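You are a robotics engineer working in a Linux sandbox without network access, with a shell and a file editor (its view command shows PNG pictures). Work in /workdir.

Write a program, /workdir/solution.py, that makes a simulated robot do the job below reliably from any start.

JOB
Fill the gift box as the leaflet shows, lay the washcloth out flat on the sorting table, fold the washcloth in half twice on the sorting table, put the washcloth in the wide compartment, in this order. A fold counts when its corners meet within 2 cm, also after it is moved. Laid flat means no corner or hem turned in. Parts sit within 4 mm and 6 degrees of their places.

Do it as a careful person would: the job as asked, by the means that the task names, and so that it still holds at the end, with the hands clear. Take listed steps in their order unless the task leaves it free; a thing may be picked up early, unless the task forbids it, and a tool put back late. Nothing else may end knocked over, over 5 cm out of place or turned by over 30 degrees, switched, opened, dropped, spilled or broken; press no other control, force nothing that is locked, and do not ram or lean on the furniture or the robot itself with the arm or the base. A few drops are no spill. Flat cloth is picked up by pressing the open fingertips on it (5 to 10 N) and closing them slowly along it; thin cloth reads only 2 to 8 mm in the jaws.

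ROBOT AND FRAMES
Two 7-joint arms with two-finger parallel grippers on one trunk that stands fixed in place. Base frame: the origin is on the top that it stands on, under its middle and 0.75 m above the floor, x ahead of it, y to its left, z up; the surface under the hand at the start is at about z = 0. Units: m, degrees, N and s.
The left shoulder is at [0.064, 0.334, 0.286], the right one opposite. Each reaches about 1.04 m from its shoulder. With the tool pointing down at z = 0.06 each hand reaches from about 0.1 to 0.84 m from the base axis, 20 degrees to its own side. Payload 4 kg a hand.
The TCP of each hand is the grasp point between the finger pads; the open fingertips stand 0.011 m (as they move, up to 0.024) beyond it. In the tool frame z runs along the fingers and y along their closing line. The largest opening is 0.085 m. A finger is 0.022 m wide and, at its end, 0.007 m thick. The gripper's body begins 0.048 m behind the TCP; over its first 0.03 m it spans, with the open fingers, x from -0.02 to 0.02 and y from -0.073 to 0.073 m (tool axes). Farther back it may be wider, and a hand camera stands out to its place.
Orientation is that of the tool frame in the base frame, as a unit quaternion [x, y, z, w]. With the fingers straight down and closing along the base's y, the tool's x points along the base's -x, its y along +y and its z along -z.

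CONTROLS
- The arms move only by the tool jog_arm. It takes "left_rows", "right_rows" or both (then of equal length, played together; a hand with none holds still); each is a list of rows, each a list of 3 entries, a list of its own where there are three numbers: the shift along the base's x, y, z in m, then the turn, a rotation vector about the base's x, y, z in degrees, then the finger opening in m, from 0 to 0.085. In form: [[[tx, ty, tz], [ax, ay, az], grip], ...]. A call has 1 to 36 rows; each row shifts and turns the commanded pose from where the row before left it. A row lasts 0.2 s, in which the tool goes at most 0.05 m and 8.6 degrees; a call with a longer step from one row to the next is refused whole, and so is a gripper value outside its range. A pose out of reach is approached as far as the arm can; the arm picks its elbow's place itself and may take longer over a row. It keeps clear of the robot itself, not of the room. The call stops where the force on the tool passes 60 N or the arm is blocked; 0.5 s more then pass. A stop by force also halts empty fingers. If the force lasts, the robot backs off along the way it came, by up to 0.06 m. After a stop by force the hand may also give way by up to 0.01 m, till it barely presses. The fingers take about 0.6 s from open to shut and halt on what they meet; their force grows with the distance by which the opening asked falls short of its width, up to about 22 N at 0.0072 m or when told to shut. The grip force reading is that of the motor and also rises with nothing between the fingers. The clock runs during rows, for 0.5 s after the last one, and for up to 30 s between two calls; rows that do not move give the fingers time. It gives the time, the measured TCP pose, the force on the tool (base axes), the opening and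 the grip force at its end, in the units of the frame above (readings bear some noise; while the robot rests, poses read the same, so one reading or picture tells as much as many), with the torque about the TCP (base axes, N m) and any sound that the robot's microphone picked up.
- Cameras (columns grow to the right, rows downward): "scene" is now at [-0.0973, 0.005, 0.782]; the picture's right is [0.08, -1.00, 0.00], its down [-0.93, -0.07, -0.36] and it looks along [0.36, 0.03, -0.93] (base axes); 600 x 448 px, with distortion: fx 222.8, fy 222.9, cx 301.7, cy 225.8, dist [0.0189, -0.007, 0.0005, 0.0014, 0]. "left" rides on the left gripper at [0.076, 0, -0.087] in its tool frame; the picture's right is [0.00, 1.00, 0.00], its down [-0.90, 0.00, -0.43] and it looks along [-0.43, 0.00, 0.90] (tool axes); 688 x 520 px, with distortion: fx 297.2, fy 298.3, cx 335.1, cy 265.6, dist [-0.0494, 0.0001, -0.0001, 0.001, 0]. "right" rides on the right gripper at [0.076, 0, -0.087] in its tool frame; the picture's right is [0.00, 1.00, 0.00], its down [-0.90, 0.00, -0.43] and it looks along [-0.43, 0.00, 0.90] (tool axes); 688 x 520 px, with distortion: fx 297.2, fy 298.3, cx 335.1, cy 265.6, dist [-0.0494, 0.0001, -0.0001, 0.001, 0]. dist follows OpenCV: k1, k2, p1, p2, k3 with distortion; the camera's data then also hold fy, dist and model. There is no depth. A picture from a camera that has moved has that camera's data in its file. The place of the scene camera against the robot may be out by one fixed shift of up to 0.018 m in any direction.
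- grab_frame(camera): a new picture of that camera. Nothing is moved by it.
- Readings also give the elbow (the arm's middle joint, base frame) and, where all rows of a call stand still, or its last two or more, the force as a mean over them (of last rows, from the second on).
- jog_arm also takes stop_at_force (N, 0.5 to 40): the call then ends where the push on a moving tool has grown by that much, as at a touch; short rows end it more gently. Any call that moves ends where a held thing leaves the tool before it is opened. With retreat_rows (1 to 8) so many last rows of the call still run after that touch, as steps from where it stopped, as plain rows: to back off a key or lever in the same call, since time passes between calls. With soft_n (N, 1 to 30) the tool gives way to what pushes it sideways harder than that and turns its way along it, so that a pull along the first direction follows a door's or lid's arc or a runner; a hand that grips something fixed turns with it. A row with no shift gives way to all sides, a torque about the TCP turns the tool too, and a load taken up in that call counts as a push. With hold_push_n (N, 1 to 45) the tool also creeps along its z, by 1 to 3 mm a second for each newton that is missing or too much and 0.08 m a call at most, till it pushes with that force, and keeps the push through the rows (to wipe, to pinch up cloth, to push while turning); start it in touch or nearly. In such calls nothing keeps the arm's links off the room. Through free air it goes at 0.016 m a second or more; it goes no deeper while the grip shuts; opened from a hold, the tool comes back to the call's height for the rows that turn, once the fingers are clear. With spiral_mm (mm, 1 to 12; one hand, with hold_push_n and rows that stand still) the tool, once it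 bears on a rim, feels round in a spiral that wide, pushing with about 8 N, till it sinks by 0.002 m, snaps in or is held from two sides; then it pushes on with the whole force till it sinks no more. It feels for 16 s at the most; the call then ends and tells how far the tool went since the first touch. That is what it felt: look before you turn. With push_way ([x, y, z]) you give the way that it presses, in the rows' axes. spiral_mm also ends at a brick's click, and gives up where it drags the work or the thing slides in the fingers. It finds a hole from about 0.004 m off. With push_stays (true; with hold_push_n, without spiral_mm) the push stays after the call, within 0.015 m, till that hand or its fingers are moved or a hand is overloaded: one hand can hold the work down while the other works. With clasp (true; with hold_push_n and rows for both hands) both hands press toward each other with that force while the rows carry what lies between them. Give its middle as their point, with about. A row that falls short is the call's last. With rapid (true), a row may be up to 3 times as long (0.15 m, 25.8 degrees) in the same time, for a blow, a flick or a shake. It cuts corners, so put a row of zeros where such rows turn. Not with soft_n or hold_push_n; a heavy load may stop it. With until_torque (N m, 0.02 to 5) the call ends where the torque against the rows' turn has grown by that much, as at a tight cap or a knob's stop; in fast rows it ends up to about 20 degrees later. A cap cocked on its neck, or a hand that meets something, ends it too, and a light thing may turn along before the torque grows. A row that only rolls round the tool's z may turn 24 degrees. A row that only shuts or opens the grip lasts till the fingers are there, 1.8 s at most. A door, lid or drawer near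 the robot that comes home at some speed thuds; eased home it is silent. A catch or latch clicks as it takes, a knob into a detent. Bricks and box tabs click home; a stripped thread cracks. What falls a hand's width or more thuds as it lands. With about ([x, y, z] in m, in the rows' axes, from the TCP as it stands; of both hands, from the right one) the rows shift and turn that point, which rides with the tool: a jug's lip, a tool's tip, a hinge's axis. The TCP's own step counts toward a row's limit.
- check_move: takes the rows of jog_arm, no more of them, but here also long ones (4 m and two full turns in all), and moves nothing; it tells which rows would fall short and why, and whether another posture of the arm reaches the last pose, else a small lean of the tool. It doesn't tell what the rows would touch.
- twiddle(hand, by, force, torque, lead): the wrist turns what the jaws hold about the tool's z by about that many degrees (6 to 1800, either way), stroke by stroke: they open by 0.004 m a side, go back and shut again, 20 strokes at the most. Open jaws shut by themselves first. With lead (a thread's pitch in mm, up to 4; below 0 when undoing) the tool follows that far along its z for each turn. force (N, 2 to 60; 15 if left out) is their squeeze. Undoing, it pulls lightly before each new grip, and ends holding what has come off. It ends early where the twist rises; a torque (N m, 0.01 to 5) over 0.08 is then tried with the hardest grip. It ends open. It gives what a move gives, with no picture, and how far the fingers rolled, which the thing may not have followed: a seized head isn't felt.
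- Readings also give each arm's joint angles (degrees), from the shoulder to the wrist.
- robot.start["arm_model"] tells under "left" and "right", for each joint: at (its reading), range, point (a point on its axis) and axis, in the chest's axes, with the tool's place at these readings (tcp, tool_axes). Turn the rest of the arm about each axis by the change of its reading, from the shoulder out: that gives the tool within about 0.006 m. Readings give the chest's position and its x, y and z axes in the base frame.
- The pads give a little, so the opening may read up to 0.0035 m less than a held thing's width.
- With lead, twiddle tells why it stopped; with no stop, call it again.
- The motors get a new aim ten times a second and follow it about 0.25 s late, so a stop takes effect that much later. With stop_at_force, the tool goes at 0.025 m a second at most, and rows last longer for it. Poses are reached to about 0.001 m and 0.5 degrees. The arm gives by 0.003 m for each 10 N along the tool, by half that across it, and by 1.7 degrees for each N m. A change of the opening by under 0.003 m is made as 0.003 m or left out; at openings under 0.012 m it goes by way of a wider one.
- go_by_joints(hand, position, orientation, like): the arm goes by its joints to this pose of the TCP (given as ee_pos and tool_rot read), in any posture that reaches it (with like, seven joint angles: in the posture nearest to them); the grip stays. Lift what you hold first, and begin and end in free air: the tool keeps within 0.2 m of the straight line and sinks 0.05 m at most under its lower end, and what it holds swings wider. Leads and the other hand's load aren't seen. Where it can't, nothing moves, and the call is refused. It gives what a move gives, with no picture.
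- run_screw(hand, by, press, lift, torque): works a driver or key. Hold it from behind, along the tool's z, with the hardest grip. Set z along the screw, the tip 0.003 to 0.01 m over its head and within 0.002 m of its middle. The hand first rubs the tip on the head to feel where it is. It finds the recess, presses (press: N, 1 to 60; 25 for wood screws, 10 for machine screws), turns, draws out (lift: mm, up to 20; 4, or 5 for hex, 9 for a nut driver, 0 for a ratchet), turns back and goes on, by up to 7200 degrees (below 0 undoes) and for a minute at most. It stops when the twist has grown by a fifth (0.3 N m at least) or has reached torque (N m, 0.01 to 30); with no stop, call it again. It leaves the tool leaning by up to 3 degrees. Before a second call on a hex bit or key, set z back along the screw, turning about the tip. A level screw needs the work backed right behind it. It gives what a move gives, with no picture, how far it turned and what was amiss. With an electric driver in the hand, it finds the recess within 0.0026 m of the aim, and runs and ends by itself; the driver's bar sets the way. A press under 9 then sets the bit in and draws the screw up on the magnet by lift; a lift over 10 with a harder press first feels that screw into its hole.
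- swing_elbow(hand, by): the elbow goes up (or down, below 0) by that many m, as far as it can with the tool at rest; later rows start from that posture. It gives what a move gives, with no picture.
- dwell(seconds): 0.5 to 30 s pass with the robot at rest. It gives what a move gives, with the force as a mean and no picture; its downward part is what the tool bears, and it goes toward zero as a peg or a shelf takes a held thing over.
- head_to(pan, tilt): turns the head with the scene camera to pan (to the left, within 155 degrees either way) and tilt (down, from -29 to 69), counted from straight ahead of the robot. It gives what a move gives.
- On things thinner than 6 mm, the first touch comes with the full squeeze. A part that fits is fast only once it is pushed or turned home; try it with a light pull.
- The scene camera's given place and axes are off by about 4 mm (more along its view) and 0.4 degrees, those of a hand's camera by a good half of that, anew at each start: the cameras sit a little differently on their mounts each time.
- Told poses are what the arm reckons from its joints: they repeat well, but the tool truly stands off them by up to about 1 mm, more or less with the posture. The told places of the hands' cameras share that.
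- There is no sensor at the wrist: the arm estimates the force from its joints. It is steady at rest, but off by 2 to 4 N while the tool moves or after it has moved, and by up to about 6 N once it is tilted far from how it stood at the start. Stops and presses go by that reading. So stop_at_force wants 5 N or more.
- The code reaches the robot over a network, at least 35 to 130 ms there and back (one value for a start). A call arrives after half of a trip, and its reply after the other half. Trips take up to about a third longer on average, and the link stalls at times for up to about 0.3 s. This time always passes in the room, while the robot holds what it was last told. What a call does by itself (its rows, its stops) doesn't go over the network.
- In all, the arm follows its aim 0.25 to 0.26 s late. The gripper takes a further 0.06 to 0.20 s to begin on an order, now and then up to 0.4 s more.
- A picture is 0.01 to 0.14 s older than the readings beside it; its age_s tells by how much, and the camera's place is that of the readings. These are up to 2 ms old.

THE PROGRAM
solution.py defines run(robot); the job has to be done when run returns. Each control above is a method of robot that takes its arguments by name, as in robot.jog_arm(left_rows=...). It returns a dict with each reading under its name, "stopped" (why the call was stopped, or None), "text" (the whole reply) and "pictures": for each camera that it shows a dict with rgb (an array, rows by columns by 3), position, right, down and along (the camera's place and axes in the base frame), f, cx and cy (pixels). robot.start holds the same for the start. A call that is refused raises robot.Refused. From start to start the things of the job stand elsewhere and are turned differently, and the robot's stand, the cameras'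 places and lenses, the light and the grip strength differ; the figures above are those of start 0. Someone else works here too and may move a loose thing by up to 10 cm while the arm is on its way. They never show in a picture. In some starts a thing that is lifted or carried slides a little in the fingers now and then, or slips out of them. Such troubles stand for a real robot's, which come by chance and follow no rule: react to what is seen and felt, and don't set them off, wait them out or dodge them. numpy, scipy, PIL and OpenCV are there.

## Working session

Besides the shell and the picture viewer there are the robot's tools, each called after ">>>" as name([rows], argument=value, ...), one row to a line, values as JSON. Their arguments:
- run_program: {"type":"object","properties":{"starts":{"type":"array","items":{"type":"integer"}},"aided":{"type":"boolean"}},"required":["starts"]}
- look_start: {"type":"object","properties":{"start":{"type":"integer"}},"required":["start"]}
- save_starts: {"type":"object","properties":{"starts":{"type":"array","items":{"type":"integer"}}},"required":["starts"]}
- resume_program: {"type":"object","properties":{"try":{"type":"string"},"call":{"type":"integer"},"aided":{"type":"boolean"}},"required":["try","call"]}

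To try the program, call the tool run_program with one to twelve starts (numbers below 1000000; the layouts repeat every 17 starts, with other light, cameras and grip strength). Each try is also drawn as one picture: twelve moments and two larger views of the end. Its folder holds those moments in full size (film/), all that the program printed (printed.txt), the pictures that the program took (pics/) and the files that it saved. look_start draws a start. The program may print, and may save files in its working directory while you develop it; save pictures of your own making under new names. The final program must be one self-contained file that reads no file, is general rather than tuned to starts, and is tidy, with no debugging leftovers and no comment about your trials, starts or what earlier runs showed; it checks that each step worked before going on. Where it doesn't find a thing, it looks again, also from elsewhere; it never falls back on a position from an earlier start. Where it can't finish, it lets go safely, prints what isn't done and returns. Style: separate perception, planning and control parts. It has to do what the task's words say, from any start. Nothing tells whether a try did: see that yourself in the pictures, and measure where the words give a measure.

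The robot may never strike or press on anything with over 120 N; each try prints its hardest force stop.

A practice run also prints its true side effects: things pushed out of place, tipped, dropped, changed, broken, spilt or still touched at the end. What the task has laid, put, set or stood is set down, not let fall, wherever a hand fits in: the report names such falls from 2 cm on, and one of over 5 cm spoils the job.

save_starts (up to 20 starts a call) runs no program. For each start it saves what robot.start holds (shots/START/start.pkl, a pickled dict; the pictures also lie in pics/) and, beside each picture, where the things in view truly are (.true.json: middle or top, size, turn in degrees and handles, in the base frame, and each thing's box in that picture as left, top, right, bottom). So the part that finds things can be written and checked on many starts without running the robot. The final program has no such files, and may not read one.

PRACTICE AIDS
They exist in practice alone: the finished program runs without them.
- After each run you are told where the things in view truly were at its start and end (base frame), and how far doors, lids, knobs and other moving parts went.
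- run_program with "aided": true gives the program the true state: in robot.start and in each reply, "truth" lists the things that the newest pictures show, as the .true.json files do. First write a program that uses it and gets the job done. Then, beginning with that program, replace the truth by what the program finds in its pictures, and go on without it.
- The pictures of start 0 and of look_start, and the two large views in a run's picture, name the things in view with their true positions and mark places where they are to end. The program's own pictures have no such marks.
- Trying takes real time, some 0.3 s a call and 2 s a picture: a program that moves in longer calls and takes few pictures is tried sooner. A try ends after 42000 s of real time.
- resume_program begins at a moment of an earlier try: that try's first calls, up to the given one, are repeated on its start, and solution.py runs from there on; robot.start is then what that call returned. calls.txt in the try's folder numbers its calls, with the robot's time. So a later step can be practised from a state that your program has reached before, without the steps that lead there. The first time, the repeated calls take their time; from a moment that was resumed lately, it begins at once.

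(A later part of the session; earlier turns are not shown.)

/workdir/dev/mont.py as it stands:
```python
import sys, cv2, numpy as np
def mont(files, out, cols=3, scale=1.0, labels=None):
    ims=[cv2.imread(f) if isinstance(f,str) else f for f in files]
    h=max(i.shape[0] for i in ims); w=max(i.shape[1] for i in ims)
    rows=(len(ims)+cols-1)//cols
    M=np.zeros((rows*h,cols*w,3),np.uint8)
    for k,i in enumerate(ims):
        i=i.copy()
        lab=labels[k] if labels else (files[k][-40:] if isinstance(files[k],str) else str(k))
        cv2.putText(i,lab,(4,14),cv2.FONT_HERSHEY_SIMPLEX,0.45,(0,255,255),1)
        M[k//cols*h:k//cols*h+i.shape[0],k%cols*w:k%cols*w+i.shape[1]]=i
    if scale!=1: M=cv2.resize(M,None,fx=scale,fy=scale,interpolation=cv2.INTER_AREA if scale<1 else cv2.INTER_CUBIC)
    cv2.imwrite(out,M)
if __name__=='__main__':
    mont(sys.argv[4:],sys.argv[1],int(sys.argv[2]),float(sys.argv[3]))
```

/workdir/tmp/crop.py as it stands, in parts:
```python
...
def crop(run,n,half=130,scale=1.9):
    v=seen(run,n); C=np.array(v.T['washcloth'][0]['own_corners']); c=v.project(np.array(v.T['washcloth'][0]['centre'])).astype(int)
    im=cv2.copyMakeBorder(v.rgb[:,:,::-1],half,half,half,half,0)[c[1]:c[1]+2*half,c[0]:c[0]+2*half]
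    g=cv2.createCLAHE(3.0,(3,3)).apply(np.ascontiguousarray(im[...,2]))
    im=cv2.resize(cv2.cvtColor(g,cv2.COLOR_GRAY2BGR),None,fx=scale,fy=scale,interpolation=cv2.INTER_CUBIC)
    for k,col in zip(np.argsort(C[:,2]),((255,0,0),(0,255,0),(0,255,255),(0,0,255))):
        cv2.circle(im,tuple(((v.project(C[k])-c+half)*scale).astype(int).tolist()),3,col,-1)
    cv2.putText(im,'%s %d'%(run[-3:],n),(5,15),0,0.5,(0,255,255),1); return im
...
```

```bash
cd /workdir; grep -n "lane" runs/113_start155/log.txt; python3 dev/mont.py tmp/m.jpg 3 0.9 runs/113_start155/o098.jpg runs/113_start155/o109.jpg runs/113_start155/o116.jpg runs/113_start155/o154.jpg runs/113_start155/o190.jpg runs/113_start155/o197.jpg; cat src/k_cloth_plan.py
```

```text
114:[52] lane [0.371, 0.093, 0.0] -9 spread [0.263, 0.007, 0.0] -8.557494309855002
# ======================================================================================
# Planning: the washcloth
# ======================================================================================

# The cloth is worked on between the camera mast and the post of the right arm.
LANE = at_height(SHOULDER["right"] * 0.45, 0)
HEM_IN_HAND = CLOTH_SIDE - 0.021
SLACK_HEM = HEM_IN_HAND - 0.04


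@dataclass
class Pinch:
    """One finger pins the cloth inside its rim and the other sweeps the rim against it."""
    point: np.ndarray
    inward: float
    yaw: float
    lean: np.ndarray
    depth: float = 0.028
    opening: float = 0.038
    height: float = 0.022

    def pose(self, opening, z=0.0):
        pose = Pose.from_tip(at_height(self.point + unit(self.inward) * self.depth, z),
                             self.yaw, self.lean, opening)
        across = pose.rot[:, 1] * np.sign(pose.rot[:, 1] @ unit(self.inward))
        return pose.shifted(-across * opening / 2)


def plan_pinch(room, hand, point, inward, suits=None, lean=0.0, swings=(0, 15, -15), **size):
    """The best pinch of the rim at `point` that is clear and that `suits` what follows."""
    options = sorted(itertools.product(swings, (0, -4, 3), (0, 5, -5, 10, -10, 15, -15)),
                     key=lambda o: abs(o[0]) / 3 + abs(o[1]) + abs(o[2]))
    for swing, more, aside in options:
        way = inward + swing
        for side in (90, -90):
            pinch = Pinch(point, way, way + side,
                          unit(way) * (lean + more) + unit(way + 90) * aside, **size)
            pinch.yaw = wound(hand, pinch.pose(0.0)).yaw
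            poses = [pinch.pose(pinch.opening, 0.003), pinch.pose(0.0, 0.003)]
            if (all(in_reach(hand, pose) for pose in poses + [poses[0].raised(0.07)])
                    and room.clearance(*poses) > 0.002 and (suits is None or suits(pinch))):
                return pinch
    return None


def plan_lane(room):
    """The longest free strip of table through the lane: its far end and its bearing."""
    best = None
    for way in range(-24, 13, 3):
        along = np.arange(0.1, 0.31, 0.005)
        free = room.distance(LANE + along[:, None] * unit(way) + UP * 0.01) > 0.055
        length = along[np.argmin(np.r_[free[:-1], False])]
        if best is None or length - 0.0005 * abs(way + 6) > best[0]:
            best = length - 0.0005 * abs(way + 6), LANE + unit(way) * length, way
    return best[1:]


def plan_way(room, hand, marks, lean=(0, 0, 0), most=40):
    """Poses through `marks`, pairs of a place for the fingertips and a yaw, leant as needed."""
    poses = []
    for tip, yaw in marks:
        pose = plan_pose(room, hand, tip, yaw, poses[-1].lean * 0.7 if poses else lean,
                         margin=0.01, most=most)
        if pose is None:
            raise Failed("no room to carry the cloth")
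        poses.append(pose)
    return poses


def plan_trail(room, lane):
    """The left hand hangs the cloth over the far end of the lane and trails it to the near end."""
    far, way = lane
    marks = [(0.0, 0.385), (0.01, 0.35), (0.12, 0.25), (0.18, 0.195), (0.24, 0.14), (0.33, 0.035)]
    return plan_way(room, "left", [(far - unit(way) * along + UP * z, way + 90 - 60 * along)
                                   for along, z in marks])


def plan_flank_pinches(room, outline, end, held):
    """Pinches for the right hand beside the trail's end, those far off the cloth's diagonal first."""
    axis, options = Frame(held, bearing(end.point - held)), []
    for along in (-0.08, -0.065, -0.05, 0.05, 0.065, 0.08):
        point, way = outline.line(end.index, along - 0.012, along + 0.012)
        options.append((abs(axis.to_local(point)[1]), point, bearing(way) + 90))
    pinches = (plan_pinch(room, "right", point, inward, lambda pinch: 60 < pinch.yaw < 240)
               for _, point, inward in sorted(options, key=lambda option: -option[0]))
    return filter(None, pinches)


def plan_drape(room, spread, right_yaw):
    """Hung between the hands, the cloth is draped so that its lowest corner lands in the open."""
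    shared = [(0.05, 0.31), (0.125, 0.3), (0.125, 0.26), (0.04, 0.2), (-0.025, 0.13)]
    left = [spread.at(-0.115, v, z) for v, z in shared + [(-0.1, 0.04)]]
    right = [spread.at(0.135, v, z) for v, z in shared] + [spread.at(0.115, -0.05, 0.045)]
    return {"left": plan_way(room, "left", [(tip, spread.yaw + 90) for tip in left]),
            "right": plan_way(room, "right", [(tip, right_yaw) for tip in right])}


def plan_nudge(room):
    """Poses that ease the leaflet back where it leaves too little table for the cloth, or None."""
    u, v, _ = room.leaflet.to_local(SHOULDER["right"])
    by = min(0.038, v + POST_RADIUS + CLOTH_SIDE + 0.052)
    if by < 0.008:
        return None
    z = 0.03
    touch = z * LEAFLET_RIDGE / LEAFLET_HEIGHT - 0.011
    return [wound("left", Pose.from_tip(room.leaflet.at(u, touch + push, z), room.leaflet.yaw + 90))
            for push in (-0.015, by)]


def plan_spread(room):
    """Where the flat cloth has most room. The frame's v points from the robot to the leaflet."""
    side = np.linspace(-1, 1, 11)
    rim = np.concatenate([np.column_stack(pair) for one in (np.ones(11), -np.ones(11))
                          for pair in ((side, one), (one, side))]) * CLOTH_SIDE / 2
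    rim = np.column_stack([rim, np.full(len(rim), 0.003)])
    u, v = np.meshgrid(np.arange(-0.08, 0.081, 0.008), np.arange(-0.03, 0.031, 0.002))
    shifts = np.column_stack([u.ravel(), v.ravel(), np.zeros(u.size)])
    best = None
    for turn in range(-12, 13, 3):
        post = Frame(at_height(SHOULDER["right"], 0), room.leaflet.yaw + turn)
        centres = post.to_base(shifts + [-0.05, POST_RADIUS + CLOTH_SIDE / 2 + 0.02, 0])
        points = centres[:, None] + rim @ post.axes
        far_corners = room.to_leaflet(points[:, [0, 10]]).min(1) - 0.008
        mast = np.linalg.norm(points[..., :2], axis=-1).min(1) - POST_RADIUS
        hand = room.to_robot(centres + [0.11, -CLOTH_SIDE / 2, 0.2] @ post.axes, 0.03)
        tight = np.minimum.reduce([room.distance(points).min(1), far_corners, hand])
        score = (np.minimum(tight, 0.02) + 0.15 * np.minimum(mast, 0.05)
                 + 0.1 * np.minimum(room.to_box(points).min(1), 0.04) - 0.0001 * abs(turn))
        if best is None or score.max() > best[0]:
            best = score.max(), Frame(centres[score.argmax()], post.yaw)
    return best[1]


SIDE = {"left": -1, "right": 1}


def square_yaw(hand, pinch, hem, spread):
    """Yaw at which the hem that leaves a pinch toward `hem` runs untwisted to the other hand."""
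    wanted = spread.yaw + 90 + 90 * SIDE[hand]
    pad_end = pinch.inward + math.copysign(90, wrap(hem - pinch.inward))
    return pinch.yaw + wrap(wanted - hem) + wrap(hem - pad_end)


def plan_hem_pinch(room, hand, corner, far_end, spread, either_way=True):
    """A pinch of `corner` that lets the hem toward `far_end` be laid; with its square yaw."""
    hem = bearing(far_end - corner.point)
    wanted = (0, 180) if hand == "left" and either_way else (180,)

    def suits(pinch):
        return any(abs(square_yaw(hand, pinch, hem, spread) - spread.yaw - turn) < 1
                   for turn in wanted)

    pinch = plan_pinch(room, hand, corner.point, corner.inward, suits)
    return pinch and (pinch, square_yaw(hand, pinch, hem, spread))


def plan_set_down(room, hand, tip, square, turn, lean):
    """Pose that sets a held corner down, turned from the `square` yaw by as much of `turn` as fits."""
    for most in (15, 40):
        for share in (1.0, 0.6, 1.4, 1.8, 0.2):
            pose = plan_pose(room, hand, tip, square + turn * share, lean, (0.0, 0.018), 0.003, most)
            if pose is not None:
                return pose
    raise Failed("no room to set the cloth down")


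def plan_stretch(spread, squares, width):
    """Poses in which the hands hold one hem `width` long, with the cloth hanging free."""
    return {hand: Pose.from_tip(spread.at(SIDE[hand] * width / 2 + 0.015, 0.05, 0.29),
                                squares[hand] - 20 * SIDE[hand], unit(spread.yaw - 90) * 5)
            for hand in HANDS}


def plan_lay(room, spread, squares, width):
    """Paths on which both hands hang the cloth by one hem and lay it down on `spread`."""
    hanging = CLOTH_SIDE - 0.02
    marks = [(0.09, 0.04), (0.0, 0.03), (0.0, 0.012), (0.045, -0.03), (0.09, -0.073),
             (0.135, -0.118), (0.18, -0.163), (0.215, -0.2)]
    paths = {}
    for hand, side in SIDE.items():
        def tip(along, z):
            return spread.at(side * width / 2, along - CLOTH_SIDE / 2, z)
        end = plan_set_down(room, hand, tip(hanging + 0.003, 0.008), squares[hand], -45 * side,
                            np.zeros(3))
        yaws = np.interp([along for along, _ in marks], (0.1, hanging),
                         (squares[hand] - 20 * side, end.yaw))
        paths[hand] = plan_way(room, hand, [(tip(along, hanging + above), yaw)
                                            for (along, above), yaw in zip(marks, yaws)]) + [end]
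    return paths


def plan_far_pinches(room, outline, near_yaw):
    """Frame of the flat cloth and, for each hand, a far corner's pinch and square yaw; or None."""
    cloth, half = cloth_frame(outline, near_yaw)[0], CLOTH_SIDE / 2
    far = {hand: outline.corner_near(cloth.at(side * half, half), 0.04) for hand, side in SIDE.items()}
    if None in far.values():
        return None
    plans = {hand: plan_hem_pinch(room, hand, far[hand], far[OTHER[hand]].point, cloth, False)
             for hand in HANDS}
    return (cloth, plans) if all(plans.values()) else None


def plan_draw_back(room, cloth, strip, squares):
    """Paths that lift the far hem, draw the cloth onto `strip` and bring the hem half way back."""
    hem, turn = strip.to_local(cloth.at(0, CLOTH_SIDE / 2))[1], strip.yaw - cloth.yaw
    marks = [(cloth, 0.016, CLOTH_SIDE / 2 - 0.017, 0.03, 0.0, -35), (strip, 0.012, hem - 0.012, 0.055, turn, -25),
             (strip, 0.008, 0.172, 0.14, turn, 5), (strip, 0.008, 0.11, 0.125, turn, 20)]
    return {hand: plan_way(room, hand, [
        (frame.at(side * (HEM_IN_HAND - slack) / 2, v, z), squares[hand] + turned + side * twist)
        for frame, slack, v, z, turned, twist in marks]) for hand, side in SIDE.items()}


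@dataclass
class Landing:
    """Where a held rim is to be set down: the pinch to undo there, and the way it comes from."""
    pinch: Pinch
    z: float
    back: float

    def beside(self, room, hand, marks):
        tip = self.pinch.pose(0.0, self.z).tip
        return plan_way(room, hand, [(tip + unit(self.back) * along + UP * above, self.pinch.yaw)
                                     for along, above in marks], most=25)

    def approach(self, room, hand):
        return self.beside(room, hand, ((0.05, 0.065), (0.012, 0.03), (0.004, 0.015)))

    def release(self, room, hand):
        """Down, open and away; the inner finger stays put meanwhile, so that it drags nothing."""
        openings = (0.0, 0.012, 0.022, 0.03, 0.03)
        clear = plan_pose(room, hand, self.pinch.pose(0.0, self.z).tip, self.pinch.yaw,
                          grips=(0.0, openings[-1]), margin=0.004, most=25)
        if clear is None:
            raise Failed("no room to set the fold down")
        poses = [replace(self.pinch, lean=clear.lean).pose(opening, self.z) for opening in openings]
        away = self.beside(room, hand, ((0.03, 0.08),))[0].opened(openings[-1])
        return poses + [poses[-1].raised(0.02), away]


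def first_fold_landings(lower, strip):
    """Both far corners go onto the near ones in `lower`, a little toward the second fold's end.

    The layer that ends up inside the second fold takes a shorter way round than the outer one.
    A cloth that has swung off `strip` is held deeper by one hand, which shifts its corners.
    """
    hem = Frame(at_height((lower["left"] + lower["right"]) / 2, 0),
                bearing(lower["right"] - lower["left"]))
    swing = np.clip(strip.to_local(hem.origin)[0], -0.03, 0.03)
    ahead, skew = 0.012 + 0.2 * swing, 0.25 * swing - 0.001
    return {hand: Landing(Pinch(hem.at(side * (CLOTH_SIDE / 2 + 0.004) - ahead, -skew * side),
                                hem.yaw + 90 + 45 * side, hem.yaw + 180 + 45 * side, np.zeros(3)),
                          0.02, hem.yaw + 75) for hand, side in SIDE.items()}


def second_fold_landing(point, yaw):
    return Landing(Pinch(at_height(point, 0), yaw, yaw + 90, np.zeros(3), 0.037), 0.026, yaw)


def end_pinch(point, yaw, lean=10):
    """The pinch that takes both layers at the end of a cloth folded once along `yaw`."""
    return Pinch(point, yaw + 180, yaw + 90, unit(yaw + 180) * lean, 0.034, 0.045)


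def plan_second_fold(room, point, yaw):
    """The pinch at the end near the box, and the poses that draw the cloth on and turn it back;
    None if the box is in the hand's way."""
    for lean in (10, 7):
        pinch = end_pinch(point, yaw, lean)
        if room.clearance(pinch.pose(pinch.opening, 0.003)) > 0.002:
            marks = [(at_height(point + unit(yaw) * along, z), pinch.yaw)
                     for along, z in ((-0.031, 0.05), (0.009, 0.135), (-0.046, 0.125))]
            return pinch, plan_way(room, "left", marks, pinch.lean)
    return None


def plan_slide(room, strip, point):
    """Poses, one to a row, that slide the cloth away from the box till its end at `point` is free."""
    for length in np.arange(0.015, 0.061, 0.005):
        if plan_second_fold(room, point - unit(strip.yaw) * (length - 0.006), strip.yaw):
            start = plan_pose(room, "left", strip.at(length - 0.075, 0), strip.yaw + 180, grips=(0.06,))
            if start:
                return [start.opened(0.06).shifted(-unit(strip.yaw) * along)
                        for along in np.linspace(0, length, 6)]
    raise Failed("no room to take the end of the cloth")


def plan_strip(room, spread):
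    """Where the cloth should lie after its first fold, so that the hand gets at both its ends."""
    best, half = None, CLOTH_SIDE / 2
    rim = [(u, v, 0.01) for u in np.linspace(-half, half, 7) for v in (0, 0.04, 0.09, half + 0.005)]
    for u, v in itertools.product(np.arange(-0.06, 0.031, 0.004), np.arange(-0.04, 0.011, 0.005)):
        strip = Frame(spread.at(u, v), spread.yaw)
        pinch = end_pinch(strip.at(half + 0.003, half / 2), strip.yaw, 7)
        set_down = [Pose.from_tip(strip.at(along - half, aside, z), strip.yaw + 135, grip=0.03)
                    for along, aside, z in ((0.005, 0.02, 0.02), (0.018, 0.07, 0.085))]
        rooms = [room.distance(strip.to_base(rim)).min() - 0.004,
                 room.clearance(pinch.pose(pinch.opening, 0.003)) + 0.022, room.clearance(*set_down)]
        score = min(*rooms, 0.025) + 0.2 * np.minimum(rooms, 0.04).sum() - 0.02 * abs(u)
        if best is None or score > best[0]:
            best = score, strip, rooms
    print("  strip", ab(best[1].origin), np.round(best[2], 3)) #DBG
    return best[1]


def plan_stow(room, pad, sides):
    """The pinch that takes all four layers at the first fold, toward which the u of `pad` points,
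    and the poses that lift the pad, draw it taut over the box's rim and let go of it."""
    box, turn = room.box, wrap(room.box.yaw - pad.yaw)

    def way(pinch, aside):
        start, lean, v = pinch.pose(0.0).tip, unit(box.yaw) * -12, WIDE_MIDDLE + aside - 0.005
        marks = [(start + UP * z, pinch.yaw, pinch.lean) for z in (0.05, 0.11, 0.17)]
        marks += [(box.at(u, v, z), pinch.yaw + turn, lean) for u, z in (
            (-0.09, 0.165), (-0.06, 0.15), (-0.045, 0.125), (-0.01, 0.09), (0.013, 0.05),
            (0.024, 0.027), (0.034, 0.022))]
        poses = [plan_pose(room, "right", *mark, margin=-1) for mark in marks]
        return poses if all(poses) else None

    for aside in (0.025, 0.035, 0.01):
        pinch = plan_pinch(room, "right", pad.at(sides[0] / 2, aside), pad.yaw + 180,
                           lambda pinch: way(pinch, aside), 12, (0,), depth=0.039, opening=0.053, height=0.05)
        if pinch:
            poses = way(pinch, aside)
            end = poses[-1]
            undo = Pinch(end.tip + unit(box.yaw) * pinch.depth, box.yaw + 180, end.yaw, end.lean, pinch.depth)
            release = [undo.pose(opening, end.tip[2] + 0.1 * opening) for opening in (0.02, 0.028, 0.028)]
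            return pinch, poses, release + [release[-1].raised(0.03), release[-1].raised(0.09)]
    raise Failed("the folded cloth is out of reach")


def plan_tuck(room, stack):
    """Poses that press on the pad and slide its corners, now at `stack`, into the box's corner,
    and poses that then pat them down."""
    def at(corner, inset, z, grip):
        tip = box.at(corner[0] + inset[0], corner[1] - inset[1], BOX_FLOOR + z)
        return wound("right", Pose.from_tip(tip, box.yaw + 180, lean, grip))

    box, home = room.box, (BOX_HALF - BOX_WALL + 0.001) * (-1, 1)
    for size in range(0, 13, 2):
        lean = unit(box.yaw + 180) * size
        if in_reach("right", at(home, (0.028, 0.05), 0.011, 0.03)):
            break
    slide = [(stack, 0.06), (stack, 0.013), (home, 0.013), (home, 0.045)]
    return ([at(corner, (0.047, 0.05), z, 0.03) for corner, z in slide],
            [at(home, (0.028, 0.026), z, 0.0) for z in (0.055, 0.011, 0.03, 0.09)])


def plan_fetch(room, point, spread):
    """Poses that gather up the cloth at `point` in the wide compartment and carry it to the table."""
    box = room.box
    u, v, _ = np.clip(box.to_local(point), (-0.025, WIDE_MIDDLE - 0.04, 0), (0.025, WIDE_MIDDLE + 0.04, 0))
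    pinch = Pinch(box.at(u + 0.03, v), box.yaw + 180, box.yaw + 90, np.zeros(3), 0.06, 0.06, 0.06)
    marks = [box.at(u, v, 0.32), spread.at(0.03, 0.03, 0.32), spread.at(0.0, 0.03, 0.05)]
    return pinch, plan_way(room, "right", [(tip, box.yaw + 135) for tip in marks])
```

View /workdir/tmp/m.jpg

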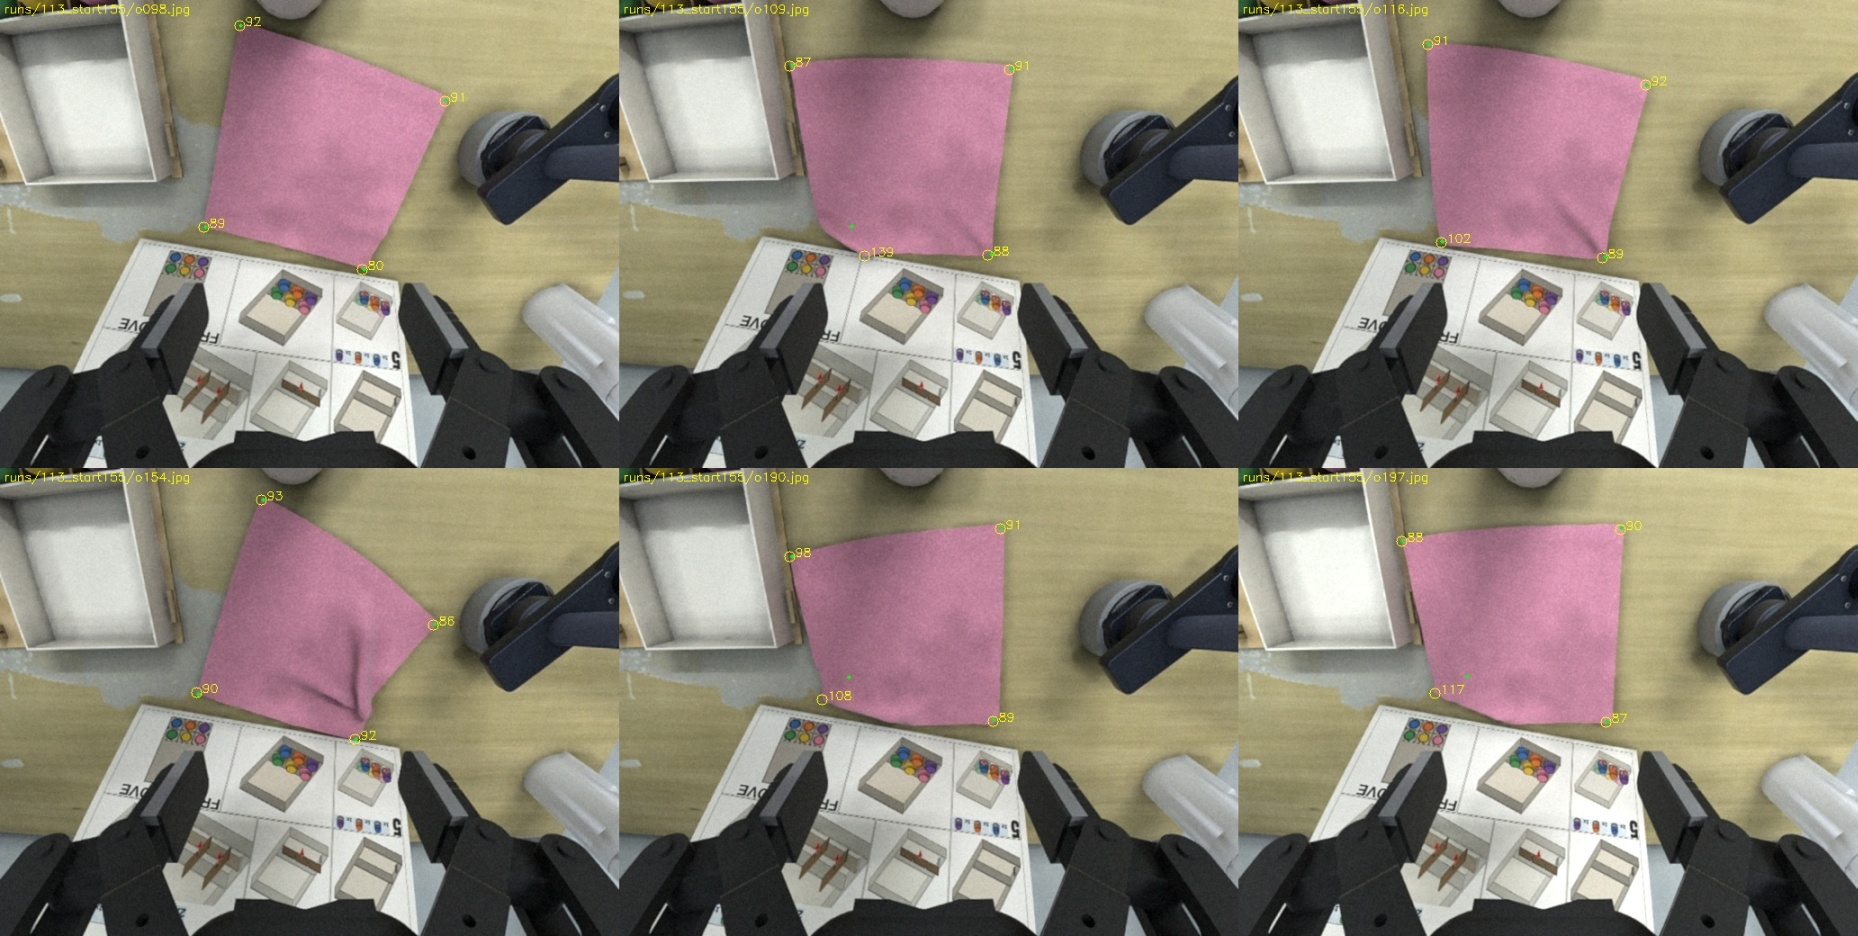

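```bash
cd /workdir; cat src/a_head.py src/y_debug.py src/z_main.py; cat src/e_shapes.py
```

```text
"""Fill the gift box as its leaflet shows, then flatten, fold and pack the washcloth.

Parts: geometry, control (Arms), perception (views, box, parts, leaflet, cloth), planning
(Room and the plan_* functions) and the job itself. Units are metres, degrees and newtons.
"""
import copy
import itertools
import math
from contextlib import suppress
from dataclasses import dataclass, replace
from functools import cached_property, lru_cache

import cv2
import numpy as np
from scipy import ndimage
from scipy.optimize import least_squares, linear_sum_assignment
from scipy.spatial.transform import Rotation

HANDS = ("left", "right")
OTHER = {"left": "right", "right": "left"}

# The robot's own build.
SHOULDER = {"left": np.array([0.06, 0.33, 0.286]), "right": np.array([0.06, -0.33, 0.286])}
UPPER_ARM, FOREARM, WRIST_TO_TCP = 0.4208, 0.3143, 0.3095
POST_RADIUS = 0.046
WIDE_OPEN = 0.085
CAMERA_OFFSET, CAMERA_HEIGHT = 0.076, 0.087

# The things of the job.
BOX_HALF = np.array([0.089, 0.1425])
BOX_FLOOR, BOX_RIM, BOX_WALL = 0.010, 0.056, 0.003
DIVIDER, WIDE_MIDDLE, NARROW_MIDDLE = -0.034, 0.0535, -0.0875
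BOARD_TOP = 0.006
LONG_STRIP, SHORT_STRIP, STRIP_HEIGHT, STRIP_THICKNESS = 0.170, 0.102, 0.04, 0.003
HOLDER_FLOOR, SLOT_OFFSET = 0.008, 0.029
JAR_RADIUS, JAR_HEIGHT, LID_RADIUS = 0.0225, 0.067, 0.0185
LEAFLET_HALF_WIDTH, LEAFLET_DEPTH, LEAFLET_RIDGE, LEAFLET_HEIGHT = 0.21, 0.193, 0.157, 0.265
CLOTH_SIDE = 0.264


class Failed(Exception):
    """A step did not work out; the text says which."""


import pickle, os
DBG = dict(n=0, truth={}, verbose=False)
S2 = math.sqrt(.5)
import builtins
def print(*a):
    if os.path.exists('/workdir/src') and os.getcwd() == '/workdir': return builtins.print(*a)
    with open('log.txt', 'a') as f: builtins.print('[%d]' % DBG['n'], *a, file=f)
def ab(p): return np.round([S2 * (p[0] - p[1]), S2 * (p[0] + p[1]), p[2]], 3).tolist()
def P(a, b, z=0.0): return np.array([S2 * (a + b), S2 * (b - a), z])
def note_truth(reading):
    seen = {}
    for t in reading.get('truth') or []: seen.setdefault(t['name'], []).append(t)
    DBG['truth'].update(seen)
def log_picture(arms, camera, reply):
    DBG['n'] += 1; note_truth(reply); DBG['pic'] = reply['pictures'][camera]
    p = dict(reply['pictures'][camera]); rgb = p.pop('rgb')
    cv2.imwrite('v%03d.png' % DBG['n'], rgb[:, :, ::-1])
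    pickle.dump(dict(p, truth=reply.get('truth'), camera=camera, mount=arms.mount[camera], cast=arms.cast[camera], t=arms.reading['t']), open('v%03d.pkl' % DBG['n'], 'wb'))
def log_jog(arms, steps, trouble):
    if DBG['verbose'] or (trouble and 'force on' not in trouble and 'grown' not in trouble):
        for h in steps:
            q = arms.pose(h)
            print('   jog', h, 't', arms.reading['t'], ab(q.p), 'goal', ab(steps[h][-1].p), 'yaw %.0f/%.0f' % (q.yaw, steps[h][-1].yaw), 'F', arms.force(h), 'op', arms.opening(h), (trouble or '')[:110])
        if trouble and 'short' in trouble: print('    ', [l[:250] for l in arms.reading['text'].split('\n') if 'reach' in l])
def true_corners():
    t = DBG['truth'].get('washcloth')
    return np.array(t[0]['own_corners']) if t else None
def true_gap(p):
    C = true_corners()
    if C is None: return ''
    d = np.linalg.norm((C - p)[:, :2], axis=1); return 'c%d:%.0fmm' % (d.argmin(), d.min() * 1000)
def true_cloth():
    t = DBG['truth'].get('washcloth')
    return ('open %.2f top %.3f' % (t[0]['lies_open'], t[0]['top_z']), [ab(c) for c in t[0]['own_corners']]) if t else ''
def fold_report():
    t = DBG['truth']['washcloth'][0]; C = np.array([ab(c) for c in t['own_corners']])
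    D = np.linalg.norm(C[:, None] - C[None], axis=2); H = np.linalg.norm((C[:, None] - C[None])[..., :2], axis=2); near = D < 0.1
    return 'gap3d %.3f xy %.3f top %.3f' % (D[near].max(), H[near].max(), t['top_z']), C.tolist()
def gaps():
    r, C = fold_report(); C = np.array(C); C = C[np.argsort(C[:, 2])]
    if np.ptp(C[:, 0]) > 0.15 and (C[:, 0] < C[:, 0].mean()).sum() == 2:
        W, E = C[C[:, 0] < C[:, 0].mean()], C[C[:, 0] > C[:, 0].mean()]
        return r + ' W %s E %s' % tuple((np.r_[X[1, :2] - X[0, :2], X[1, 2]] * 1000).round().astype(int).tolist() for X in (W, E))
    C = np.array(fold_report()[1]); k = DBG.get('order') or [0, 1, 2, 3]
    return r + ' ' + str(((C[k] - [*C[k[0], :2], 0]) * 1000).round().astype(int).tolist())
def note_order(cloth):
    L = cloth.to_local(true_corners()); DBG['order'] = [int(np.argmax(L[:, :2] @ d)) for d in ((-1, -1), (-1, 1), (1, 1), (1, -1))]
def log_outline(arms, hand, outline):
    v = View(DBG['pic']); im = cv2.convertScaleAbs(v.rgb[:, :, ::-1].copy(), alpha=1.3)
    if outline is not None:
        for c in outline.corners:
            q = tuple(v.project(c.point).astype(int).tolist()); cv2.circle(im, q, 6, (0, 255, 255), 1); cv2.putText(im, '%.0f' % c.angle, (q[0] + 6, q[1]), 0, 0.45, (0, 255, 255), 1)
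    if true_corners() is not None:
        for c in true_corners(): cv2.circle(im, tuple(v.project(c).astype(int).tolist()), 2, (0, 255, 0), -1)
    cv2.imwrite('o%03d.jpg' % DBG['n'], im)
def true_leaflet(room):
    L = DBG['truth']['gift leaflet'][0]; room.leaflet = Frame(at_height(L['centre'], 0) - unit(L['yaw'] + 90) * 0.0965, L['yaw'])
def true_room(robot):
    room = Room(); note_truth(robot.start); T = DBG['truth']
    if 'gift box' not in T: T['gift box'] = [dict(centre=[0.327, -0.419, 0], yaw=-45)]
    L = T['gift leaflet'][0]; room.leaflet = Frame(at_height(L['centre'], 0) - unit(L['yaw'] + 90) * 0.0965, L['yaw'])
    B = T['gift box'][0]; room.box = Frame(at_height(B['centre'], 0), B['yaw'])
    return room


def true_part(part, frame):
    ts = DBG['truth'].get(part.name)
    if not ts: return ''
    c = frame.at(0, 0, -part.height / 2); t = min(ts, key=lambda t: math.dist(t['centre'], c)); d = (np.array(t['centre']) - c) * 1e3
    return '%s y%.1f t%s/%.1f@%.0f' % (np.round([S2 * (d[0] - d[1]), S2 * (d[0] + d[1]), d[2]], 1).tolist(), 0 if part.colour else wrap(t['yaw'] - frame.yaw, 180), t.get('tilt'), frame.tilt, bearing(frame.lean) + 45)
def true_in_hand(part, grasp, frame, arms):
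    now = arms.pose('right'); nom = grasp.pose(frame); R = now.rot @ nom.rot.T
    up = R @ frame.axes[2]
    f = Frame(now.p + R @ (frame.origin - nom.p), bearing(R @ frame.axes[0]), unit(bearing(up)) * math.degrees(math.acos(min(1, up[2]))))
    pickle.dump((part.name, part.length, part.colour, f.origin, f.yaw, f.lean, grasp.along), open('h%03d.pkl' % DBG['n'], 'wb'))
    return true_part(part, f) + ' op %.4f' % arms.opening('right')


# ======================================================================================
# The whole job
# ======================================================================================

def run(robot):
    arms, room = Arms(robot), Room()
    survey, box, cloth = Survey(arms, room), BoxWork(arms, room), ClothWork(arms, room)
    left_to_do = ["fill the gift box", "lay the washcloth flat, fold it twice and put it in the box"]
    try:
        box.fill(plan_parts(survey.explore(box.look_around)))
        del left_to_do[0]
        print("BOX DONE", arms.reading["t"]) #DBG
        cloth.pack()
        print("Done: the box is filled and the folded washcloth lies in its wide compartment.")
    except Exception as trouble:
        import traceback; print(traceback.format_exc()[-900:]) #DBG
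        print(f"Not done: {'; '.join(left_to_do)} ({trouble}).")
    survey.let_down()
    print("end", arms.reading["t"]) #DBG
# ======================================================================================
# Perception: things of known shape
# ======================================================================================

def search(view, image, marks, centre, reach, yaws, cell=0.003):
    """Frame near `centre` at which `image` best agrees with `marks`, rows of u, v, z, weight."""
    rim = math.ceil(np.linalg.norm(marks[:, :2], axis=1).max() / cell) + 1
    count = 2 * round(reach / cell) + 1
    bounds = np.array([-(count // 2 + rim), count // 2 + rim + 0.5]) * cell
    grid = Grid(Frame(at_height(centre, 0), 0), bounds, bounds, cell)
    levels = {z: view.sample(image, grid.points(z)) for z in set(marks[:, 2])}
    best = (-np.inf, None)
    for yaw in yaws:
        offsets = (marks[:, :2] @ Frame(None, yaw).axes[:2, :2] / cell).round().astype(int) + rim
        score = sum(weight * levels[z][row:row + count, column:column + count]
                    for (column, row), (z, weight) in zip(offsets, marks[:, 2:].astype(float)))
        if score.max() > best[0]:
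            row, column = np.unravel_index(score.argmax(), score.shape)
            best = score.max(), Frame(grid.to_base([column + rim, row + rim]), float(yaw))
    return best[1]


class Edges:
    """Straight borders of a thing in its own frame, cut into short pieces."""

    def __init__(self, borders, piece=0.016):
        """`borders` holds start, end and the side on which the picture's values are higher."""
        points, inward = [], []
        for start, end, side in borders:
            count = max(1, round(math.dist(start, end) / piece))
            points += list(np.linspace(start, end, count * 9).reshape(count, 9, 3))
            inward += [side] * count
        self.points, self.inward = np.array(points), np.array(inward, float)

    def marks(self, gap):
        """Marks for `search`: on the thing and beside it, `gap` from each piece."""
        return np.concatenate([
            np.column_stack([(self.points[:, 4] + sign * gap * self.inward).round(3),
                             np.full(len(self.points), sign)]) for sign in (1, -1)])

    def sight(self, view, image, frame, reach, contrast):
        """Which pieces show within `reach` metres of their places, their pixels and normals."""
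        points = frame.to_base(self.points)
        pixels = view.project(points)
        along = pixels[:, -1] - pixels[:, 0]
        normal = along[:, ::-1] * [1, -1] / (np.linalg.norm(along, axis=1)[:, None] + 1e-9)
        inward = view.project(points[:, 4] + 0.001 * self.inward @ frame.axes) - pixels[:, 4]
        normal *= np.sign((normal * inward).sum(1))[:, None]
        most = max(2.0, reach * view.matrix[0, 0] / math.dist(points.mean((0, 1)), view.position))
        steps = np.arange(-most - 1.5, most + 1.6, 0.25)
        across = pixels[:, :, None] + steps[:, None] * normal[:, None, None]
        profiles = view.at_pixels(image, across).mean(1)
        rise = profiles[:, 8:] - profiles[:, :-8]
        peak = rise[:, 2:-2].argmax(1) + 2
        left, top, right = (rise[np.arange(len(rise)), peak + k] for k in (-2, 0, 2))
        shift = steps[peak + 4] + 0.25 * (right - left) / np.maximum(2 * top - left - right, 1e-9)
        in_view = view.at_pixels(view.past_fingers, across).min((1, 2)) > 0.99
        seen = in_view & (top > contrast) & (top >= np.maximum(left, right))
        return seen, in_view, pixels[:, 4] + shift[:, None] * normal, normal


@dataclass
class Fit:
    """A fitted frame, the error of the camera's mount, and how well the borders agree."""
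    frame: Frame
    mount: np.ndarray
    agreement: float
    pieces: int


MOUNT_SPREAD = np.array([0.002, 0.002, 0.005, 0.004, 0.004, 0.004])
LEVEL_PLAY, NO_PLAY = (0.02, 0.02, 0, 5, 0, 0), (0,) * 6


def fit_edges(sights, frame, reaches, contrast, play=LEVEL_PLAY, mount_free=False):
    """Move `frame` till the borders meet those in the pictures; `sights` are (view, image, edges).

    `play` tells how far the frame may be off, in the order of Frame.moved.
    """
    spread = np.r_[play, MOUNT_SPREAD * mount_free]
    free = np.flatnonzero(spread)
    state = np.zeros(len(free))

    def unpack(state):
        values = np.zeros(len(spread))
        values[free] = state * spread[free]
        return frame.moved(values[:3], *values[3:6]), values[6:]

    def misses(state, found):
        placed, mount = unpack(state)
        return np.concatenate([
            ((view.remounted(mount).project(placed.to_base(edges.points[seen, 4]))
              - pixels[seen]) * normal[seen]).sum(1)
            for (view, _, edges), (seen, _, pixels, normal) in zip(sights, found)])

    for reach in reaches:
        placed, mount = unpack(state)
        found = [edges.sight(view.remounted(mount), image, placed, reach, contrast)
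                 for view, image, edges in sights]
        slack = 0.5 + 100 * reach
        state = least_squares(lambda state: np.r_[misses(state, found) / slack, 0.5 * state], state,
                              loss="cauchy").x
    agreeing = int((abs(misses(state, found)) < 1.2).sum())
    DBG["misses"] = misses(state, found); DBG["found"] = found #DBG
    return Fit(*unpack(state), agreeing / max(1, sum(row[1].sum() for row in found)), agreeing)


def box_walls():
    """Middle lines of the walls' tops, short of the corners, with their normals."""
    u, v = BOX_HALF - BOX_WALL / 2
    return ([((x, 0.006 - v, BOX_RIM), (x, v - 0.006, BOX_RIM), unit(0)) for x in (-u, u)]
            + [((0.006 - u, y, BOX_RIM), (u - 0.006, y, BOX_RIM), unit(90)) for y in (-v, DIVIDER, v)])


RIM = Edges([(start - side * BOX_WALL / 2, end - side * BOX_WALL / 2, side)
             for start, end, normal in box_walls() for side in (normal, -normal)])


def spot_box(view, centre):
    """The box anywhere around `centre`, by the thin white lines of its rim; None if not there."""
    lines = cv2.morphologyEx(view.log_rgb.min(2), cv2.MORPH_TOPHAT, np.ones((7, 7)))
    lines = cv2.GaussianBlur(np.minimum(lines, 0.25) * view.past_fingers, (0, 0), 1.5)
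    marks = np.array([(*point, 1) for start, end, _ in box_walls()
                      for point in np.linspace(start, end, round(math.dist(start, end) / 0.015))])
    frame = search(view, lines, marks, centre, 0.25, range(-180, 180, 2))
    return fit_box([view], frame, mount_free=True)


def fit_box(views, frame, play=LEVEL_PLAY, mount_free=False):
    fit = fit_edges([(view, view.white, RIM) for view in views], frame,
                    (0.007, 0.003, 0.0015), 0.03, play, mount_free)
    return fit if fit.agreement > 0.5 and fit.pieces > 25 else None


FACE_UP = np.array([0, LEAFLET_RIDGE, LEAFLET_HEIGHT]) / math.hypot(LEAFLET_RIDGE, LEAFLET_HEIGHT)
LEAFLET_BORDER = Edges(
    [((0.006 - LEAFLET_HALF_WIDTH, 0, 0), (LEAFLET_HALF_WIDTH - 0.006, 0, 0), unit(90))]
    + [(side * LEAFLET_HALF_WIDTH * unit(0) + 0.01 * FACE_UP,
        side * LEAFLET_HALF_WIDTH * unit(0) + 0.15 * FACE_UP, -side * unit(0)) for side in (-1, 1)])


def spot_leaflet(view, centre, reach=0.22):
    """The leaflet that faces the robot, by the foot and the sides of its white front; or None."""
    pale = cv2.GaussianBlur(view.log_rgb.min(2), (0, 0), 1.5)
    pale = np.clip(pale, *np.percentile(pale[view.past_fingers], (30, 97)))
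    pale = (pale - pale.mean()) * view.past_fingers
    frame = search(view, pale, LEAFLET_BORDER.marks(0.005), centre, reach, range(-130, -9, 2), 0.004)
    fit = fit_edges([(view, view.white, LEAFLET_BORDER)], frame, (0.01, 0.004), 0.03)
    return fit if fit.agreement > 0.5 and fit.pieces > 20 else None
```

```bash
cd /workdir; python3 - <<'E'
from PIL import Image
ims=[]
for f,box in (('runs/113_start156/v012.png',(240,20,440,170)),('runs/113_start156/v015.png',(430,180,630,330)),('runs/113_start156/v011.png',(240,50,440,200)),('runs/113_start156/v013.png',(240,20,440,170))):
    ims.append(Image.open(f).crop(box).resize((800,600),Image.LANCZOS))
m=Image.new('RGB',(1600,1200))
for i,im in enumerate(ims): m.paste(im,(800*(i%2),600*(i//2)))
m.save('tmp/m.jpg',quality=92)
E
sed -n 1,30p runs/096_start137/log.txt | cut -c1-200
```

```text
[5] box [0.527, -0.066, 0.0] -44.6683115330105 1.0 [ 1.66134435e-04 -4.37970386e-04 -2.06306881e-03 -2.96089883e-05
  1.89399322e-03 -4.65301774e-03]
[8] long strip t 36.8
[9]   rough [0.8, 0.6, 0.0] y-0.3 t0/0.0@45 28
[10]   fine [1.3, 1.2, 0.0] y-0.4 t0/0.0@45 28
[10]   grasp long strip Grasp(along=0.0, depth=0.024, lean=0, width=0.003, wide=0.013600000000000001) yaws 135 135 room 0.0120 0.0163
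[10]   gripped 0.0028 [-0.3  1.   0.3]
[11]   box (array([-0.9, -0.2,  0. ]), '0.06', 67)
[11]   above [1.6, 0.4, 0.2] y-0.2 t0/0.2@103 op 0.0028
[11]    trim [-0.6  0.5 -0.3] 0.06 -> [ 0.2 -0.1 -0.1] 0.06
[11]   seat 0.0349 0 0 [-0.4  0.   0.8] True
[11]   seat 0.0282 0 0 [-1.2  1.2 -0.1] True
[11]   seat 0.0248 0 0.001 [-0.1  1.4 -2.2] True
[11]   seat 0.0228 0 -0.001 [-0.5  0.7 -0.8] True
[11]   seat 0.0238 0.001 0 [ 0.6 -1.3  0.2] True
[11]   seat 0.0251 -0.001 0 [-1.5  0.6 -0.3] True
[11]   seat 0.0262 0 0.002 [1.7 2.5 0.7] True
[11]   seat 0.0179 0 -0.002 [-0.5  0.9  0.2] True
[12]   handed back 0.046399972613007906 [0.5, 0.9, 1.6] y0.4 t10/1.1@193 op 0.0028
[12] The long strip needs another try: it does not go in
[13]    truth [([0.74, 0.087, 0.05], 1.0, 93)]
[14]   rough [-2.2, 22.5, 22.0] y3.7 t93/0.0@45 21
[15]   fine None 19
[16]   fine None 5
[17]   rough [-61.1, 130.1, 22.0] y1.4 t93/0.0@45 16
[18]   fine None 9
[19]   fine None 17
[20]   rough [-2.1, -22.0, 22.0] y-7.5 t93/0.0@45 14
[21]   fine None 16
[22]   fine None 5
```

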